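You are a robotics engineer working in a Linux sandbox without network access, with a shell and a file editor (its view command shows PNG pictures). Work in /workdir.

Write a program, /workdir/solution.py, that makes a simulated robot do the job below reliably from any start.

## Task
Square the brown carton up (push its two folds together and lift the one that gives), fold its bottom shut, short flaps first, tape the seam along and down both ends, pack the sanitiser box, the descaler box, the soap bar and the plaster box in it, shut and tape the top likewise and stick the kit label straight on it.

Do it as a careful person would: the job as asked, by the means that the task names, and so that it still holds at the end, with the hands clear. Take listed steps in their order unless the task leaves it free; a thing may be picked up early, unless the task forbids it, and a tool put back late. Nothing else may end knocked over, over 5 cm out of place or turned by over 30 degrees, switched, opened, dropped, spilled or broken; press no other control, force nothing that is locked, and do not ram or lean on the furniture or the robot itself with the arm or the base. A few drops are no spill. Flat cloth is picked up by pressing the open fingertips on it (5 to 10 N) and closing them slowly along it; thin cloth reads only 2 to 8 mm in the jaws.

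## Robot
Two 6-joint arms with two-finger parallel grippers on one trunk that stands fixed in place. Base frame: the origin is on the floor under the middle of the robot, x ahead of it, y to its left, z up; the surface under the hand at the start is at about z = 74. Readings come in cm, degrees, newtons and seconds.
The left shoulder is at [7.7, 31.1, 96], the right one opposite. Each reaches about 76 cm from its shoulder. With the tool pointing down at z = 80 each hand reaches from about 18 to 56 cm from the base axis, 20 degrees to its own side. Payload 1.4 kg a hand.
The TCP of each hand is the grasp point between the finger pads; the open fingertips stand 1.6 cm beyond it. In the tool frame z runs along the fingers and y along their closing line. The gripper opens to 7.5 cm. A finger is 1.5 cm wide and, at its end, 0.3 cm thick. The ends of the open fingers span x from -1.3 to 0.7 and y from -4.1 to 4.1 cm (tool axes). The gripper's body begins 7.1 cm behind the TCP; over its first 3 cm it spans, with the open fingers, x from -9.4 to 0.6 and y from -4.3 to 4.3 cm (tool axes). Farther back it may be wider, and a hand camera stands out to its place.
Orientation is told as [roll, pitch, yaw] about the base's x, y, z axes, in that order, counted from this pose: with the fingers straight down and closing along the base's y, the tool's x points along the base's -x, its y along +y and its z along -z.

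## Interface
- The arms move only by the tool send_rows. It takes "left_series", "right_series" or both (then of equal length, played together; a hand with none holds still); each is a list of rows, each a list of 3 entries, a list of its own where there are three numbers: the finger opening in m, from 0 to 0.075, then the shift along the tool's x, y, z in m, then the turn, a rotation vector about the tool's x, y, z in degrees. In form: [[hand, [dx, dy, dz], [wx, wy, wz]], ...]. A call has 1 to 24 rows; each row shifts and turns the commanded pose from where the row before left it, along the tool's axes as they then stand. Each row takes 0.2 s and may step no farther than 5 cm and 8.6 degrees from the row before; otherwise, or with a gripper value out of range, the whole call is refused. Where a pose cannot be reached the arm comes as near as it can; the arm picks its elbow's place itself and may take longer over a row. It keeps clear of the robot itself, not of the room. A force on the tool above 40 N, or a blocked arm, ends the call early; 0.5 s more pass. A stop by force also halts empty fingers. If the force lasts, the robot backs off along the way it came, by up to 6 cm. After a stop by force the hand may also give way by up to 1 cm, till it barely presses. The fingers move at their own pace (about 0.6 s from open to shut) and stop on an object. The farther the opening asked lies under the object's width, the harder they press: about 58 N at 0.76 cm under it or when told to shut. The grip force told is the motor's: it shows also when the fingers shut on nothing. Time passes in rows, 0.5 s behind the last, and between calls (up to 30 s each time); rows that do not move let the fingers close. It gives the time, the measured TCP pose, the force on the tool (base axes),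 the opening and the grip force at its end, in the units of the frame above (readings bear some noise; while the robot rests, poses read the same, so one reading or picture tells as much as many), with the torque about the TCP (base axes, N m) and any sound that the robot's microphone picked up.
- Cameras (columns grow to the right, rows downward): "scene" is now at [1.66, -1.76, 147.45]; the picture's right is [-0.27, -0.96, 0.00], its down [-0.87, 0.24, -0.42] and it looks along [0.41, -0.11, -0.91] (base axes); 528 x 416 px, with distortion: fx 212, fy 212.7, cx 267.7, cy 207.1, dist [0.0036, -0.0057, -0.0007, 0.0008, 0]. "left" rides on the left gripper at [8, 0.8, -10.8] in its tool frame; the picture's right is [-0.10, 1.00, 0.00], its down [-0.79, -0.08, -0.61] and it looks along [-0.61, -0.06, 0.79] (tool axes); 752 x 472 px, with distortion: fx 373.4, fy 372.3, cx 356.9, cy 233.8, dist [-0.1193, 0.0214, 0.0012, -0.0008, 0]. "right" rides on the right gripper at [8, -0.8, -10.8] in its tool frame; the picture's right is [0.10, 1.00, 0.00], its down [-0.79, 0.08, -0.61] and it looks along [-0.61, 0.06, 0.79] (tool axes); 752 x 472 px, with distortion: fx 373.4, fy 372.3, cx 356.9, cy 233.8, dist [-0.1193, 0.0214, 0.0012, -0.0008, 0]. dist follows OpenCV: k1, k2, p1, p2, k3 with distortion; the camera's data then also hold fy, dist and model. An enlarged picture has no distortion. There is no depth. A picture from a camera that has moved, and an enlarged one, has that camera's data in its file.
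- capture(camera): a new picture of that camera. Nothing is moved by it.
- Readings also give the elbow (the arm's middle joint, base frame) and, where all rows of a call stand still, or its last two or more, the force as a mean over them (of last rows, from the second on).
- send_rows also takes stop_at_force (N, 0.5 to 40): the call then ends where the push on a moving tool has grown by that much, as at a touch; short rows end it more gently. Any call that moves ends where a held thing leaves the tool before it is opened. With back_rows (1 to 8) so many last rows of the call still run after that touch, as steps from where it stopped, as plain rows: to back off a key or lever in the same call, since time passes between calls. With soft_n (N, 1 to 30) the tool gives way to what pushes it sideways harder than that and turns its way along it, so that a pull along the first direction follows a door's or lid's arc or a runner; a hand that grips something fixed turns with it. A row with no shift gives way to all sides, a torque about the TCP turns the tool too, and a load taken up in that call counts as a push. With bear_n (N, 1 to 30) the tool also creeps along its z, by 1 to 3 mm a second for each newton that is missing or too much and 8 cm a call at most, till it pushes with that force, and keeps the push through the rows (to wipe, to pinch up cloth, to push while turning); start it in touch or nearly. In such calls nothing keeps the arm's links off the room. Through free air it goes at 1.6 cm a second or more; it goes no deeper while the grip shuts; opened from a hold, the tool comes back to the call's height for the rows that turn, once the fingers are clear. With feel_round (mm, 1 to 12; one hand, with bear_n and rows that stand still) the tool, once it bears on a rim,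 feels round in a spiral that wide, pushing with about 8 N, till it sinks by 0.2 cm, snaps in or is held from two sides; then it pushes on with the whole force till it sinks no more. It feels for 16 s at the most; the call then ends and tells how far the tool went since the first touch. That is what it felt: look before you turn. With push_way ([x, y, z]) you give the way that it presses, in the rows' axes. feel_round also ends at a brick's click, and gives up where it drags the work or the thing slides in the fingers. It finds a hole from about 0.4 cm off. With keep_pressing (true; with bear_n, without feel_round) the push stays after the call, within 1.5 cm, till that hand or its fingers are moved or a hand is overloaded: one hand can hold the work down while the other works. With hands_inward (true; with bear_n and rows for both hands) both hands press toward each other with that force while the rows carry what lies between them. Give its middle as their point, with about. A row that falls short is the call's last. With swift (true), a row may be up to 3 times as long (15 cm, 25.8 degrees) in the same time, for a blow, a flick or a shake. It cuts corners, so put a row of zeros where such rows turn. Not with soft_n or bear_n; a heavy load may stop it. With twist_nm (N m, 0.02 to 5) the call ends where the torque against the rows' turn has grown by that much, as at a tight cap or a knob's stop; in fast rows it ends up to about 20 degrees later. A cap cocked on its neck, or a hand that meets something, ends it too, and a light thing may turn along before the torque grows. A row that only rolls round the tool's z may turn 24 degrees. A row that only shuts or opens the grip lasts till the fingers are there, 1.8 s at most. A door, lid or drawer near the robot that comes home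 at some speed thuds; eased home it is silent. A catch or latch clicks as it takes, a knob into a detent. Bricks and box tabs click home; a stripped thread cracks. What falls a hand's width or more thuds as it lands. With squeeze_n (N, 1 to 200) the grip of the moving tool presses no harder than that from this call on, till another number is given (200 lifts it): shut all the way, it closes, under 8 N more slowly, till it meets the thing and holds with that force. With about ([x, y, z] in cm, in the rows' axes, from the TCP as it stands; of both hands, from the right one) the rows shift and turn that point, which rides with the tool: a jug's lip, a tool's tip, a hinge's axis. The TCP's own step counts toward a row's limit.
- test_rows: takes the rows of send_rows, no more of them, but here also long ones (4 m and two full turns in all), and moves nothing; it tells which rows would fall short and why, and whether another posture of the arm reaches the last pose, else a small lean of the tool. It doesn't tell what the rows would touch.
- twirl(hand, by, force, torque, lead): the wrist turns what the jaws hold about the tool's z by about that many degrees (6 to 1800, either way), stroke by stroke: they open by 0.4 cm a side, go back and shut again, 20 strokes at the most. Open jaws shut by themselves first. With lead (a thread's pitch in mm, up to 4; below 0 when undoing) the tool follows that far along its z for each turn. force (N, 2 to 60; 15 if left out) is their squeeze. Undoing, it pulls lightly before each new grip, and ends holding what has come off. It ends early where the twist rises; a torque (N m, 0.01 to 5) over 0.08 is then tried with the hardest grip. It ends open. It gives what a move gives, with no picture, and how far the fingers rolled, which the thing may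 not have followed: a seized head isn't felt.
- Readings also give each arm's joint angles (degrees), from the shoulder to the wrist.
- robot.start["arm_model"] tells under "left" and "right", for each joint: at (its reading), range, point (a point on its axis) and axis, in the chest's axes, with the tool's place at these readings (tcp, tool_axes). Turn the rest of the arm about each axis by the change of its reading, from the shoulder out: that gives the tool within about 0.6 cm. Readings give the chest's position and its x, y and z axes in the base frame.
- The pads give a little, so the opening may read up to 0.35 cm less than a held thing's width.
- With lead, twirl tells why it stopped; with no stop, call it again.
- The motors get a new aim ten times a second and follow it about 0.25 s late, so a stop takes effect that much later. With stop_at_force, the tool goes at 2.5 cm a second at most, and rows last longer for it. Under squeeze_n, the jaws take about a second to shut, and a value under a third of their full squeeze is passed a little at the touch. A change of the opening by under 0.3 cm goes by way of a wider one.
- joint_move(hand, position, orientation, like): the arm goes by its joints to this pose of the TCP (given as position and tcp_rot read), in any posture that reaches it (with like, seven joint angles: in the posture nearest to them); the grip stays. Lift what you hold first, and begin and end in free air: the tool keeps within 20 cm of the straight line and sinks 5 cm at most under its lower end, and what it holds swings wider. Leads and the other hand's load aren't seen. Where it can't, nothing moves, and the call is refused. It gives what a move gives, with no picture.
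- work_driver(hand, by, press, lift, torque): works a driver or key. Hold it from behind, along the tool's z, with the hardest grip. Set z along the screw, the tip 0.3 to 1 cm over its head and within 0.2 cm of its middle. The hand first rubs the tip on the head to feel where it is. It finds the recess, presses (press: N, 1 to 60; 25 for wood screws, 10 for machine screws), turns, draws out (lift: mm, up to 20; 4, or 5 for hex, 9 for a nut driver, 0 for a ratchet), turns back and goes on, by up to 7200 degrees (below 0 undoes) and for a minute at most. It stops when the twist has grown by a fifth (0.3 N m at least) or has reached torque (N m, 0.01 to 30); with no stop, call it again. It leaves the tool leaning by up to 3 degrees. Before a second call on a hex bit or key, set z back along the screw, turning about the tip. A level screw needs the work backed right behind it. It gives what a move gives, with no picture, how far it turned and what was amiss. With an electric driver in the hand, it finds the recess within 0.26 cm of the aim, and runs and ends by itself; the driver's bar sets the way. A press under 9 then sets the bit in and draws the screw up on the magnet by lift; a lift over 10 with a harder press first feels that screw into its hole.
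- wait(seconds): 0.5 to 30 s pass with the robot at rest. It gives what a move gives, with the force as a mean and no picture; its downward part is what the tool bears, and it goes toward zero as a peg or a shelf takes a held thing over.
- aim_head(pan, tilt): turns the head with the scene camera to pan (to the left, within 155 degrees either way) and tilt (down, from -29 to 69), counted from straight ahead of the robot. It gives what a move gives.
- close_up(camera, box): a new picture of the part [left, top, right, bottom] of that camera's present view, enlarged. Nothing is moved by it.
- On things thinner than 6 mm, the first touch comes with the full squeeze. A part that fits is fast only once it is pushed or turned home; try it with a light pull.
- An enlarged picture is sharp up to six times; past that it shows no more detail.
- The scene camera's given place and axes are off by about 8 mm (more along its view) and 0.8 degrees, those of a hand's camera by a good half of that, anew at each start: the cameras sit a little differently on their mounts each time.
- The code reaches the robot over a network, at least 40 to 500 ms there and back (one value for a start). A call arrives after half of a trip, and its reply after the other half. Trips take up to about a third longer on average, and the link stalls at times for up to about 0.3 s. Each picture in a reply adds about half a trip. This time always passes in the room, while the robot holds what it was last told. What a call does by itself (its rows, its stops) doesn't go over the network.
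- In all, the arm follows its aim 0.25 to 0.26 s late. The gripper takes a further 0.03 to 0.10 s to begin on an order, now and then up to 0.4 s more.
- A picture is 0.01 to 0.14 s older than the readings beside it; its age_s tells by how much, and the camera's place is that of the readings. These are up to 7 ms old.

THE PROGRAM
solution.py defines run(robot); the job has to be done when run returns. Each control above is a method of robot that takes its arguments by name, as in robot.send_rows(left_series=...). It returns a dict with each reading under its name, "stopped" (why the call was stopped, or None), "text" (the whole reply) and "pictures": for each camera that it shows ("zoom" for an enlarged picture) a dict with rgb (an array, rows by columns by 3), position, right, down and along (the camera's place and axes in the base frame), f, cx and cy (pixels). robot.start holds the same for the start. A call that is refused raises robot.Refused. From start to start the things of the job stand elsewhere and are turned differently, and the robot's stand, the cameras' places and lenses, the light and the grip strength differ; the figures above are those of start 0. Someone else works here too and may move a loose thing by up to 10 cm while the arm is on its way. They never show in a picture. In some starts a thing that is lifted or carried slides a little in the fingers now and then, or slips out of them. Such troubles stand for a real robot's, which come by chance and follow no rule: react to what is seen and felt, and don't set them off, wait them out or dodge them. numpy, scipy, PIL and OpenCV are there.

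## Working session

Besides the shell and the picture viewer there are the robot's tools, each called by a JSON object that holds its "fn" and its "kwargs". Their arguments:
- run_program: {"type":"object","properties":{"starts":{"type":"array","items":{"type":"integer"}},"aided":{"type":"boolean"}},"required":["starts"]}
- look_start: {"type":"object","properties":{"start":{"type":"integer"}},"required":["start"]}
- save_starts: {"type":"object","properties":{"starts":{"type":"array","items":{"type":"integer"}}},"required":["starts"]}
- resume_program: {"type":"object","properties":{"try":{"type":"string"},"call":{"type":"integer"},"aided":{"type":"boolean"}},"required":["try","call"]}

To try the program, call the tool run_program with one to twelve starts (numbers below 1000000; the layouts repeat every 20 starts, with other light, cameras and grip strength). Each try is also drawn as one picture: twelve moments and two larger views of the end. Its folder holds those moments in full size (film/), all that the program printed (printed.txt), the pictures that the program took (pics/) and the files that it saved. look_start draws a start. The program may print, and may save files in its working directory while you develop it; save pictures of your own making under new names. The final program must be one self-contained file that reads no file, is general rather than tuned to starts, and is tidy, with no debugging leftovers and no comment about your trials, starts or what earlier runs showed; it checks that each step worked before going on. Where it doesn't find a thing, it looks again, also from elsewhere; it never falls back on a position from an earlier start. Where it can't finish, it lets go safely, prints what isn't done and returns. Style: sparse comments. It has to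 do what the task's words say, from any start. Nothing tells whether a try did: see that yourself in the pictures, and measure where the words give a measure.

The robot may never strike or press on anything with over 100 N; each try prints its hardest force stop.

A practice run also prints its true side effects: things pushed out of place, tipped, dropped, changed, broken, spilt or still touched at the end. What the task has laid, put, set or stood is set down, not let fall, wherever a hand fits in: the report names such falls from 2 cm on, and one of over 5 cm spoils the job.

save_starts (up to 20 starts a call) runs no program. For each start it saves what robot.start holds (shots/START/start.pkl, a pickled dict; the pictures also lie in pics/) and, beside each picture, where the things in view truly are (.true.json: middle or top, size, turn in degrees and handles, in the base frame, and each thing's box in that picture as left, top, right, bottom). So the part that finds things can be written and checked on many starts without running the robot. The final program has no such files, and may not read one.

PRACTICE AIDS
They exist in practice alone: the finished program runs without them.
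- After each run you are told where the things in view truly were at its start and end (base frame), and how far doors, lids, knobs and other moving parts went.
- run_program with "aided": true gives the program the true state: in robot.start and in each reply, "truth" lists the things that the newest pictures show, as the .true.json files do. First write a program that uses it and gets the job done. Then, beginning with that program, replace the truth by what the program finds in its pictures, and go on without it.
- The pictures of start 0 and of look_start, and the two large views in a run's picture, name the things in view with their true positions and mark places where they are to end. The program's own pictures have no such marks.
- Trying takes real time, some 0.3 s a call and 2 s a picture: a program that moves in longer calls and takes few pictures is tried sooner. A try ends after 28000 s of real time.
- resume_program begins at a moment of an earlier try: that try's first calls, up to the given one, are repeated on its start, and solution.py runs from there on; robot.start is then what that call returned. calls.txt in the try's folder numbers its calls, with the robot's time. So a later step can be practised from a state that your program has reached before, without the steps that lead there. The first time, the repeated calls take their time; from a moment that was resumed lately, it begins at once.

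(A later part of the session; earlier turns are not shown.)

```bash
cd /workdir; ls; wc -l src/*.py
```

```text
dev
pics
runs
shots
solution.py
src
start0
tools
view
   149 src/a_kin.py
   193 src/b_motion.py
   124 src/c_room.py
   151 src/d_sight.py
   318 src/e_things.py
   223 src/f_watch.py
   277 src/g_tube.py
   325 src/h_flaps.py
   188 src/i_tape.py
   189 src/j_pack.py
    30 src/k_job.py
  2167 total
```

```bash
cd /workdir; cat src/a_kin.py src/b_motion.py
```

```text
import contextlib
import itertools
from collections import namedtuple

import cv2
import numpy as np
from scipy import ndimage, optimize
from scipy.spatial import distance
from scipy.spatial.transform import Rotation

LEFT, RIGHT = HANDS = ('left', 'right')
OTHER = {LEFT: RIGHT, RIGHT: LEFT}
X, Y, Z = np.eye(3)
ZERO = np.zeros(3)
DOWN = np.diag([-1.0, 1.0, -1.0])


class Trouble(Exception):
    """A step did not work."""


def vec(*values):
    return np.array(values, float)


def unit(v):
    return np.asarray(v, float) / np.linalg.norm(v)


def norm(v):
    return float(np.linalg.norm(v))


def wrap(angle, period=360.0):
    return (angle + period / 2) % period - period / 2


def sin(angle):
    return np.sin(np.radians(angle))


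def cos(angle):
    return np.cos(np.radians(angle))


def bearing(v):
    return float(np.degrees(np.arctan2(v[1], v[0])))


def rot(rotvec):
    return cv2.Rodrigues(np.radians(np.asarray(rotvec, float)))[0]


def rotvec(R):
    return Rotation.from_matrix(R).as_rotvec(degrees=True)


def Rx(angle):
    return rot(angle * X)


def Ry(angle):
    return rot(angle * Y)


def Rz(angle):
    return rot(angle * Z)


def frame(z, x):
    z = unit(z)
    x = unit(x - z * np.dot(x, z))
    return np.column_stack([x, np.cross(z, x), z])


# ---------------------------------------------------------------- arms

class Arm:
    """Kinematics and compliance of one arm (cm, degrees, newtons).

    The joints lie off their motors' readings by offsets, which leave the TCP where it is read in the home posture."""

    LOW = vec(-148, -88, 2, -88, 2, -118)
    HIGH = vec(173, 118, 175, 88, 178, 118)
    HOME = vec(0, 30, 100, 50, 90, 0)
    UPPER, FORE, LINK, BEND = 26.4, 25.23, 7.4, 13.76
    TIP = vec(4.45, 0, 16.63)
    STIFFNESS = np.radians(vec(8000, 8000, 8000, 1000, 1000, 1000))
    FRICTION = vec(0.28, 0.48, 0.65, 0.77, 0.75, 0.76)
    LOAD_FRICTION = vec(0, 0.43, 0.2, 0.62, 0.85, 0) / 30

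    def __init__(self, name, offsets=np.zeros(6)):
        self.side = 1 if name == RIGHT else -1
        self.base = vec(6, -30 * self.side, 96)
        self.offsets = offsets
        self.base = self.base + self.pose(self.HOME)[0] - self.pose(self.HOME + offsets)[0]

    def chain(self, q):
        """Shoulder, elbow, two wrist joints, TCP and the tool's axes."""
        out = vec(cos(q[0]), self.side * sin(q[0]), 0)
        points = [self.base + 2 * out]
        pitch = q[1] + q[2] + q[3]
        for length, angle in (self.UPPER, q[1]), (self.FORE, q[1] + q[2] - self.BEND), (self.LINK, pitch):
            points.append(points[-1] + length * (out * sin(angle) + Z * cos(angle)))
        R = Rz(self.side * q[0]) @ Ry(pitch - 180) @ Rx(self.side * (90 - q[4])) @ Rz(-self.side * q[5]) @ DOWN
        return points + [points[-1] + R @ self.TIP], R

    def pose(self, q):
        points, R = self.chain(q)
        return points[-1], R

    def solve(self, p, R):
        """Joint angles for a pose and the room left to the limits (below 0: out of reach)."""
        wrist = p - R @ self.TIP - self.base
        azimuth = bearing(wrist)
        M = Rz(-azimuth) @ R @ DOWN
        pitch = (np.degrees(np.arctan2(M[0, 2], M[2, 2])) + 240) % 360 - 60
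        lean = -np.degrees(np.arcsin(np.clip(M[1, 2], -1, 1)))
        roll = np.degrees(np.arctan2(M[1, 0], M[1, 1]))
        r = np.hypot(*wrist[:2]) - 2 - self.LINK * sin(pitch)
        h = wrist[2] - self.LINK * cos(pitch)
        span = np.hypot(r, h)
        a, b = self.UPPER, self.FORE
        elbow = np.degrees(np.arccos(np.clip((span ** 2 - a * a - b * b) / (2 * a * b), -1, 1)))
        shoulder = np.degrees(np.arctan2(r, h) - np.arctan2(b * sin(elbow), a + b * cos(elbow)))
        elbow += self.BEND
        q = vec(self.side * azimuth, shoulder, elbow, pitch - shoulder - elbow, 90 - self.side * lean, -self.side * roll)
        motors = q - self.offsets
        return q, min((motors - self.LOW).min(), (self.HIGH - motors).min(), 4 * (a + b - span - 0.5))

    def jacobian(self, q):
        (_, *points), R = self.chain(q)
        out = vec(cos(q[0]), self.side * sin(q[0]), 0)
        across = np.cross(Z, out)
        pitch = q[1] + q[2] + q[3]
        lean = self.side * (out * cos(pitch) - Z * sin(pitch))
        axes = [self.side * Z, across, across, across, lean, self.side * R[:, 2]]
        pivots = [self.base, self.base + 2 * out, points[0], points[1], points[2], points[2]]
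        return np.array([np.r_[np.cross(a, points[-1] - o), a] for a, o in zip(axes, pivots)]).T

    def deflection(self, q, load):
        """How far the joints' aims must lead for the tool to exert this force and torque."""
        return self.jacobian(q).T @ load / self.STIFFNESS

    def friction(self, q):
        return self.FRICTION + self.LOAD_FRICTION * abs(self.jacobian(q)[2])

    def load(self, q, deflection):
        return np.linalg.lstsq(self.jacobian(q).T, deflection * self.STIFFNESS, rcond=1e-4)[0]


Way = namedtuple('Way', 'p R force torque grip', defaults=(None, ZERO, ZERO, None))


def tip(point, R, force=ZERO, grip=None):
    """The way that has the fingertips at a point, pressing with a force."""
    reach = 1.4 * R[:, 2]
    return Way(point - reach, R, force, np.cross(reach, force), grip)


def lean(toward, angle, x):
    """Tool axes that point down, the fingertips ahead toward one side by this angle."""
    return frame(unit(toward) * sin(angle) - Z * cos(angle), x)


def raised(way, by):
    return way._replace(p=way.p + by * Z)


class Hand:
    """What one hand was last told: the pose it should have and the command that leads it there."""

    MOST_LEAD = 10.6

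    def __init__(self, name, reading):
        self.name = name
        self.arm = self.motors = Arm(name)
        self.grip = float(np.clip(reading[name + '_opening'], 0, 7.5))
        self.most_lead = self.MOST_LEAD
        self.read(reading)
        self.rest()

    def read(self, reading):
        self.told = (vec(*reading[self.name + '_position']),
                     Rotation.from_euler('xyz', reading[self.name + '_tcp_rot'], degrees=True).as_matrix() @ DOWN)
        self.q = self.motors.solve(*self.told)[0] + self.arm.offsets
        self.p, self.R = self.arm.pose(self.q)
        self.force = vec(*reading[self.name + '_force'])
        self.opening = reading[self.name + '_opening']

    @property
    def fingertip(self):
        return self.p + 1.4 * self.R[:, 2]

    def rest(self):
        self.goal = Way(self.p, self.R, grip=self.grip)
        self.command = self.told
        self.lead = np.zeros(6)

    def swing(self, *ways):
        """Ways that lead through the given ones by even turns of the joints."""
        out, last = [], self.goal
        for way in ways:
            way = self.complete(way, last)
            a, b = (self.arm.solve(w.p, w.R)[0] for w in (last, way))
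            count = 1 + int(abs(b - a).max() / 10)
            for k in range(1, count):
                p, R = self.arm.pose(a + (b - a) * k / count)
                out.append(between(last, way, k / count)._replace(p=p, R=R))
            out.append(way)
            last = way
        return out

    def complete(self, way, before):
        return Way(np.asarray(way.p, float), before.R if way.R is None else way.R, np.asarray(way.force, float),
                   np.asarray(way.torque, float), before.grip if way.grip is None else way.grip)

    def commands(self, ways):
        """Commanded poses for these ways, with the joints' give and friction allowed for."""
        arm, lead, out = self.arm, self.lead, []
        last = arm.solve(self.goal.p, self.goal.R)[0]
        for way in ways:
            q, room = arm.solve(way.p, way.R)
            if room < (-2 if way is ways[-1] else -20):
                raise Trouble(f'the {self.name} hand cannot reach {way.p.round()}')
            friction = arm.friction(q)
            lead = np.clip(lead + 3 * (q - last), np.minimum(lead, -friction), np.maximum(lead, friction))
            give = lead + arm.deflection(q, np.r_[way.force, way.torque])
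            aim = q + give * min(1, self.most_lead / (norm(arm.pose(q + give)[0] - way.p) + 1e-6))
            aim = np.clip(aim - arm.offsets, arm.LOW + 0.5, arm.HIGH - 0.5)
            aim[2] = max(aim[2], arm.BEND + 8)
            out.append((way, self.motors.pose(aim), lead))
            last = q
        return out


def between(a, b, t):
    return Way(a.p + t * (b.p - a.p), a.R @ rot(t * rotvec(a.R.T @ b.R)), a.force + t * (b.force - a.force),
               a.torque + t * (b.torque - a.torque), b.grip)


class Body:
    """The robot with both hands."""

    def __init__(self, robot):
        self.robot = robot
        self.hands = {name: Hand(name, robot.start) for name in HANDS}
        self.left, self.right = self.hands[LEFT], self.hands[RIGHT]
        self.reply = robot.start
        self.sounds = ''

    def call(self, control, **arguments):
        try:
            self.reply = getattr(self.robot, control)(**arguments)
        except self.robot.Refused as refusal:
            raise Trouble(f'{control} was refused: {refusal}') from None
        self.sounds += ''.join(line for line in self.reply['text'].splitlines() if line.startswith('heard'))
        for hand in self.hands.values():
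            if hand.name + '_position' in self.reply:
                hand.read(self.reply)
        return self.reply

    def move(self, step=3.0, hold=0, **tracks):
        """Leads the hands named through their ways, in step with each other."""
        options = {key: tracks.pop(key) for key in list(tracks) if key not in HANDS}
        tracks = {name: [ways] if isinstance(ways, Way) else list(ways) for name, ways in tracks.items()}
        dense = {name: [] for name in tracks}
        last = {name: self.hands[name].goal for name in tracks}
        for i in range(max(map(len, tracks.values()))):
            goal = {name: self.hands[name].complete(ways[min(i, len(ways) - 1)], last[name])
                    for name, ways in tracks.items()}
            count = 1 + int(max(max(norm(goal[n].p - last[n].p), norm(rotvec(last[n].R.T @ goal[n].R)) / 2,
                                    norm(goal[n].force - last[n].force) / 2) for n in tracks) / step)
            for name in tracks:
                dense[name] += [between(last[name], goal[name], (k + 1) / count) for k in range(count)]
                self.hands[name].grip = goal[name].grip
            last = goal
        goals = {name: last.get(name, hand.goal) for name, hand in self.hands.items()}
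        if self.play({name: self.hands[name].commands(ways + ways[-1:] * hold) for name, ways in dense.items()}, **options):
            return
        stop = self.reply['stopped']
        hand = self.left if LEFT in stop else self.right
        goal = goals[hand.name]
        if 'blocked' not in stop or norm(goal.force) < 7 or norm(goal.p - hand.p) > 2.5 or hand.most_lead < 7:
            raise Trouble(f'a move was stopped: {stop}')
        # A hand that presses too hard counts as blocked, and both hands go slack: press again, more lightly.
        hand.most_lead *= 0.86
        self.move(step=1.5, **goals)

    def play(self, plans, **options):
        """Sends the commands as rows, and tells whether all of them were played."""
        rows = {name: [] for name in plans}
        pose = {name: self.hands[name].command for name in plans}
        for entries in zip(*plans.values()):
            steps = {name: (entry[1][0] - pose[name][0], rotvec(pose[name][1].T @ entry[1][1]))
                     for name, entry in zip(plans, entries)}
            parts = 1 + int(max(max(norm(shift) / 4.9, norm(turn) / 8.4) for shift, turn in steps.values()))
            for name, (way, _, lead) in zip(plans, entries):
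                shift, turn = steps[name][0] / parts, steps[name][1] / parts
                for _ in range(parts):
                    p, R = pose[name]
                    pose[name] = (p + shift, R @ rot(turn))
                    rows[name].append(([way.grip / 100, (R.T @ shift / 100).tolist(), turn.tolist()],
                                       way, pose[name], lead))
        while any(rows.values()):
            batch = {name: entries[:24] for name, entries in rows.items()}
            rows = {name: entries[24:] for name, entries in rows.items()}
            reply = self.call('send_rows', **{name + '_series': [e[0] for e in entries]
                                              for name, entries in batch.items()}, **options)
            for name, entries in batch.items():
                hand = self.hands[name]
                _, hand.goal, hand.command, hand.lead = entries[-1]
            if reply['stopped']:
                for hand in self.hands.values():
                    hand.rest()
                return False
        return True

    def touch(self, name, way, force=6):
        """Goes toward a way until the hand meets something, and tells whether it did."""
        try:
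            self.move(step=0.3, stop_at_force=force, **{name: way})
        except Trouble:
            if not self.reply.get('stopped'):
                raise
        return bool(self.reply['stopped'])

    def settle(self, *names, within=0.2, tries=2):
        """In free air: takes out what friction has left between the hands and their goals."""
        for _ in range(tries):
            off = [hand for hand in map(self.hands.get, names) if norm(hand.p - hand.goal.p) > within]
            if not off:
                break
            for hand in off:
                error, friction = hand.arm.solve(hand.goal.p, hand.goal.R)[0] - hand.q, hand.arm.friction(hand.q)
                pull = hand.lead + error
                enough = np.sign(error) * np.clip(abs(pull), 0.85 * friction, 2.5)
                hand.lead = np.where(abs(error) > np.where(pull * error > 0, 0.1, 0.25) * friction, enough, hand.lead)
            self.move(hold=1, **{hand.name: hand.goal._replace(grip=None) for hand in off})

    def set_grip(self, name, opening, **options):
        self.move(hold=3, **{name: self.hands[name].goal._replace(grip=opening)}, **options)
```

```bash
cd /workdir; cat src/c_room.py src/d_sight.py
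```

```text
# ---------------------------------------------------------------- room

TABLE = 74.0
Block = namedtuple('Block', 'centre R half')


class Place:
    """A frame on the table: u ahead along its yaw, v to the left of that."""

    def __init__(self, origin, yaw):
        self.o = vec(origin[0], origin[1], TABLE)
        self.yaw = float(yaw)
        self.R = Rz(yaw)
        self.u, self.v = self.R[:, 0], self.R[:, 1]

    def __call__(self, a, b, z=0.0):
        return self.o + a * self.u + b * self.v + z * Z

    def local(self, p):
        return (np.asarray(p, float) - self.o) @ self.R

    def outline(self, a, b, z=0.5):
        """Points round the rectangle that spans these two ranges."""
        corners = [self(a[i], b[j], z) for i, j in ((0, 0), (0, 1), (1, 1), (1, 0), (0, 0))]
        return np.vstack([np.linspace(p, q, 9) for p, q in zip(corners, corners[1:])])

    def toward(self, other, t):
        return Place(self.o + t * (other.o - self.o), self.yaw + t * wrap(other.yaw - self.yaw))

    def block(self, a, b, z):
        """The block that spans these three ranges."""
        low, high = np.array([a, b, z], float).T
        return Block(self(*(low + high) / 2), self.R, (high - low) / 2)


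def gaps(balls, blocks):
    """How far each block is from the nearest ball (x, y, z, radius)."""
    centres, axes, halves = (np.array(part) for part in zip(*blocks))
    out = abs((balls[None, :, :3] - centres[:, None]) @ axes) - halves[:, None]
    return (np.linalg.norm(np.maximum(out, 0), axis=2) + np.minimum(out.max(axis=2), 0) - balls[:, 3]).min(axis=1)


class Mover(Body):
    """The robot among the things that it knows of."""

    FINGER = np.array([(x, r, z, r) for z, r, back in ((1.1, 0.35, -0.6), (-0.8, 0.45, -2.4), (-2.6, 0.7, -4.2),
                                                       (-4.4, 0.95, -6.2), (-6.2, 1.2, -9.8))
                       for x in np.linspace(0.6 - r, back + r, 2 + int(-back / 3))])
    PALM = np.array([(x, y, -8.2, 1.9) for x in (-8.3, -4.6, -1) for y in (-3, 0, 3)]
                    + [(-4.6, 0, -12.5, 3.3), (1, 0, -12.6, 0.9), (4.5, 0, -12.6, 0.9), (8.2, 0, -12.3, 2)])
    DETOURS = [vec(*lift, 0, 0, 0) for lift in ((0, -12, 0), (0, -25, 5), (-20, -12, 0), (-35, -25, 10), (0, -30, 25))]

    def __init__(self, robot):
        super().__init__(robot)
        self.things = {'table': [Block(vec(60, 0, TABLE - 20), np.eye(3), vec(60, 150, 20))],
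                       'stand': [Block(vec(0, 0, 86), np.eye(3), vec(14.3, 60, 3.5)),
                                 Block(vec(0, 0, 120), np.eye(3), vec(4, 4, 40))]}
        self.loads = {name: np.zeros((0, 4)) for name in HANDS}

    def blocks(self, skip=()):
        return [block for key, blocks in self.things.items() if key not in skip for block in blocks]

    def gap(self, points, skip=()):
        """How near these points come to a thing that is on or by the table."""
        points = np.reshape(points, (-1, 3))
        return gaps(np.c_[points, np.zeros(len(points))], self.blocks(('table', *skip))).min()

    def balls(self, name, q, grip):
        (_, elbow, bend, wrist, p), R = self.hands[name].arm.chain(q)
        finger = self.FINGER + vec(0, grip / 2, 0, 0)
        hand = np.vstack([finger, finger * vec(1, -1, 1, 1), self.PALM, self.loads[name]])
        hand[:, :3] = p + hand[:, :3] @ R.T
        motor = wrist + 4.5 * np.cross(unit(wrist - bend), Rz(self.hands[name].arm.side * q[0]) @ Y)
        arm = [np.r_[wrist, 4.5], np.r_[motor, 4], np.r_[bend, 5]]
        arm += [np.r_[bend + t * (elbow - bend), 4.2] for t in (0.25, 0.5, 0.75, 1)]
        return np.vstack([hand, arm])

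    def clearance(self, name, qs, grip, skip=(), beside=None):
        """The gaps from an arm in these postures to each block and to the other arm, where that stands or will."""
        balls = np.vstack([self.balls(name, q, grip) for q in qs])
        found = gaps(balls, self.blocks(skip))
        if 'arm' in skip:
            return found
        other = self.hands[OTHER[name]]
        way = other.complete(beside or other.goal, other.goal)
        theirs = self.balls(other.name, other.arm.solve(way.p, way.R)[0], way.grip)
        return np.r_[found, (distance.cdist(balls[:, :3], theirs[:, :3]) - balls[:, 3:] - theirs[:, 3]).min() - 2]

    def ease(self, name, ways, skip=(), beside=None):
        """How freely a hand can take these ways: its joints' room in degrees, or five for each cm of gap."""
        hand = self.hands[name]
        qs, rooms = zip(*[hand.arm.solve(way.p, way.R) for way in ways])
        if min(rooms) < -5:
            return min(rooms) - 50
        return min(14, *rooms, 5 * self.clearance(name, qs, max(way.grip or 0 for way in ways), skip, beside).min())

    def choose(self, name, options, ways_of, skip=(), beside=None):
        return max(options, key=lambda option: self.ease(name, ways_of(option), skip, beside))

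    def route(self, name, way, skip=()):
        """Ways from where the hand is to this one, round whatever is between."""
        hand = self.hands[name]
        arm, way = hand.arm, hand.complete(way, hand.goal)
        first, last = (arm.solve(w.p, w.R)[0] for w in (hand.goal, way))
        grip = max(way.grip, hand.opening)
        wanted = np.minimum(3.5, self.clearance(name, [first, last], grip, skip)) - 0.3

        def detours(q):
            p, R = arm.pose(q)
            lifts = [lifted for lifted, room in (arm.solve(p + by * Z, R) for by in (7, 15)) if room > 1]
            return [[]] + [[via] for via in lifts + [np.clip(q + d, arm.LOW + 4, arm.HIGH - 4) for d in self.DETOURS]]
        paths = [[first, *a, *b, last] for a in detours(first) for b in detours(last)]
        best = (-np.inf, None)
        for path in sorted(paths, key=lambda path: abs(np.diff(path, axis=0))[:, :3].sum()):
            qs = [q for a, b in zip(path, path[1:]) for q in np.linspace(a, b, 2 + int(abs(b - a).max() / 3))]
            best = max(best, ((self.clearance(name, qs, grip, skip) - wanted).min(), path), key=lambda pair: pair[0])
            if best[0] >= 0:
                break
        return hand.swing(*[Way(*arm.pose(q), way.force, way.torque, way.grip) for q in best[1][1:-1]], way)

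    def travel(self, name, way, skip=(), **options):
        self.move(**{name: self.route(name, way, skip)}, **options)


# ---------------------------------------------------------------- pictures

# hue, its spread, least and most saturation, and a chroma that is enough under a highlight
CARD, TAPE, SLATE = (31, 13, 0.24, 0.58, 9), (29, 13, 0.58, 2, 9), (220, 40, 0.075, 0.5, 9)
RED, GREEN = (0, 14, 0.45, 2, 0.13), (140, 30, 0.33, 2, 0.1)
BLUE, ORANGE = (222, 22, 0.45, 2, 0.12), (24, 11, 0.56, 2, 0.36)
GREY = 0.42


def step(x, width):
    return np.clip(0.5 + x / width, 0, 1)


def cuboid(centre, R, half):
    return centre + np.array([(i, j, k) for i in (-1, 1) for j in (-1, 1) for k in (-1, 1)]) * half @ R.T


def climb(score, start, steps, rounds=2):
    """The nearby values with the highest score."""
    best = np.array(start, float)
    for k in range(rounds):
        simplex = best + np.vstack([0 * best, np.diag(steps) * (-0.5) ** k])
        best = optimize.minimize(lambda x: -score(x), best, method='Nelder-Mead',
                                 options={'initial_simplex': simplex, 'maxfev': 45 * len(best), 'xatol': 0.03,
                                          'fatol': np.inf}).x
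    return best


def white_of(rgb):
    """The colour that grey has in a picture of a mostly grey room."""
    pixels = np.asarray(rgb, float).reshape(-1, 3)
    pixels = pixels[(pixels.min(axis=1) > 40) & (pixels.max(axis=1) < 245)]
    light = pixels.mean(axis=1, keepdims=True)
    return np.median(pixels / light, axis=0) * np.median(light) / GREY


class View:
    """A picture, with its colour cast taken out and its camera's pose corrected for the mount."""

    def __init__(self, picture, mount=np.zeros(6), white=255.0):
        self.picture = picture
        self.rgb = cv2.GaussianBlur((np.asarray(picture['rgb']) / white).astype(np.float32), (0, 0), 0.7)
        self.hue, self.saturation, self.value = cv2.split(cv2.cvtColor(self.rgb, cv2.COLOR_RGB2HSV))
        self.light = np.log(self.rgb.mean(axis=2) + 0.03)
        self.clear = np.ones_like(self.light)
        self.size = vec(*self.light.shape[::-1])
        self.f, self.centre = picture['f'], vec(picture['cx'], picture['cy'])
        self.remount(mount)

    def remount(self, mount):
        axes = frame(vec(*self.picture['along']), vec(*self.picture['right']))
        self.eye, self.R = self.picture['position'] + axes @ mount[:3], axes @ rot(mount[3:])
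        return self

    def project(self, points):
        local = (np.asarray(points, float) - self.eye) @ self.R
        return self.centre + self.f * local[..., :2] / np.maximum(local[..., 2:], 1)

    def scale(self, point):
        """Pixels for each cm at this point."""
        return self.f / max(1, (point - self.eye) @ self.R[:, 2])

    def lift(self, pixels, z):
        """The points at this height that are seen at these pixels."""
        rays = ((np.asarray(pixels, float) - self.centre) / self.f) @ self.R[:, :2].T + self.R[:, 2]
        return self.eye + rays * (z - self.eye[2]) / rays[..., 2:]

    def box(self, points):
        """The part of the picture round these points, in the picture's own shape."""
        pixels = self.project(points)
        low, high = pixels.min(axis=0), pixels.max(axis=0)
        half = min(0.5, ((high - low) / self.size).max() / 2) * self.size
        middle = np.clip((low + high) / 2, half, self.size - half)
        return np.r_[middle - half, middle + half].round().astype(int).tolist()

    def tint(self, colour):
        hue, spread, least, most, chroma = colour
        strong = np.maximum(step(self.saturation - least, 0.08), step(self.saturation * self.value - chroma, 0.04))
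        return (step(spread - abs(wrap(self.hue - hue)), 6) * strong * step(most - self.saturation, 0.08)
                * step(self.value - 0.07, 0.04)).astype(np.float32)

    def sample(self, image, points):
        pixels = self.project(points)
        return ndimage.map_coordinates(image, [pixels[..., 1], pixels[..., 0]], order=1)

    def cover(self, solids):
        """The pixels that these convex solids, each given by its corners, take up."""
        canvas = np.zeros(self.light.shape, np.uint8)
        for corners in solids:
            hull = cv2.convexHull(np.clip(16 * self.project(corners), -1e6, 1e6).round().astype(np.int32))
            cv2.fillConvexPoly(canvas, hull, 1, shift=4)
        return canvas

    def hide(self, solids=(), balls=()):
        canvas = self.cover(solids)
        for ball in balls:
            cv2.circle(canvas, self.project(ball[:3]).astype(int).tolist(), int(ball[3] * self.scale(ball[:3])), 1, -1)
        self.clear[canvas > 0] = 0

    def total(self, image, solids):
        canvas = self.cover(solids)
        return cv2.mean(image, canvas)[0] * cv2.countNonZero(canvas)

    def share(self, mask, solids):
        """How much of what can be seen of these solids lies in the mask."""
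        return self.total(mask * self.clear, solids) / max(1, self.total(self.clear, solids))

    def blobs(self, mask, z, join=0.5, thin=0.3):
        """The patches of a mask, largest first, each as its area in cm2 and its pixels."""
        scale = self.scale(self.lift(self.size / 2, z))
        mask = (mask * self.clear > 0.5).astype(np.uint8)
        for operation, width in (cv2.MORPH_CLOSE, join), (cv2.MORPH_OPEN, thin):
            kernel = cv2.getStructuringElement(cv2.MORPH_ELLIPSE, (int(width * scale) | 1,) * 2)
            mask = cv2.morphologyEx(mask, operation, kernel)
        _, labels, stats, centres = cv2.connectedComponentsWithStats(mask)
        return [(stats[k, 4] / self.scale(self.lift(centres[k], z)) ** 2, np.argwhere(labels == k)[:, ::-1])
                for k in 1 + np.argsort(-stats[1:, 4])[:8]]

    def patch(self, pixels):
        """The mask of the hull of these pixels."""
        canvas = np.zeros_like(self.light)
        return cv2.fillConvexPoly(canvas, cv2.convexHull(pixels.astype(np.int32)), 1)

    def centred(self, solids_of, pose, pixels, z):
        """The pose (x, y, ...) shifted so that its solids lie over these pixels."""
        target = self.lift(pixels.mean(axis=0), z)
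        pose = np.r_[target[:2], pose[2:]]
        moments = cv2.moments(self.cover(solids_of(pose)))
        if moments['m00']:
            pose[:2] += (target - self.lift(vec(moments['m10'], moments['m01']) / moments['m00'], z))[:2]
        return pose

    def edges(self):
        """A function that tells how clear an edge runs through points along given ways, from 0 to 1."""
        scale = self.scale(self.lift(self.size / 2, TABLE + 8))
        smooth = cv2.GaussianBlur(self.light, (0, 0), 0.08 * scale)
        gy, gx = (scale * g for g in np.gradient(smooth))
        tensor = [cv2.GaussianBlur(g, (0, 0), 0.16 * scale) for g in (gx * gx, gx * gy, gy * gy)]
        tensor = np.dstack(tensor + [self.clear])

        def strength(points, ways):
            pixels = self.project(points)
            along = self.project(points + ways) - pixels
            length = np.linalg.norm(along, axis=1) + 1e-6
            c, s = along.T / length
            xx, xy, yy, clear = cv2.remap(tensor, pixels[None].astype(np.float32), None, cv2.INTER_LINEAR)[0].T
            across = np.sqrt(np.maximum(0, (xx - yy) * (s * s - c * c) - 4 * xy * s * c))
            return across / (across + 0.25), clear * length / scale
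        return strength
```

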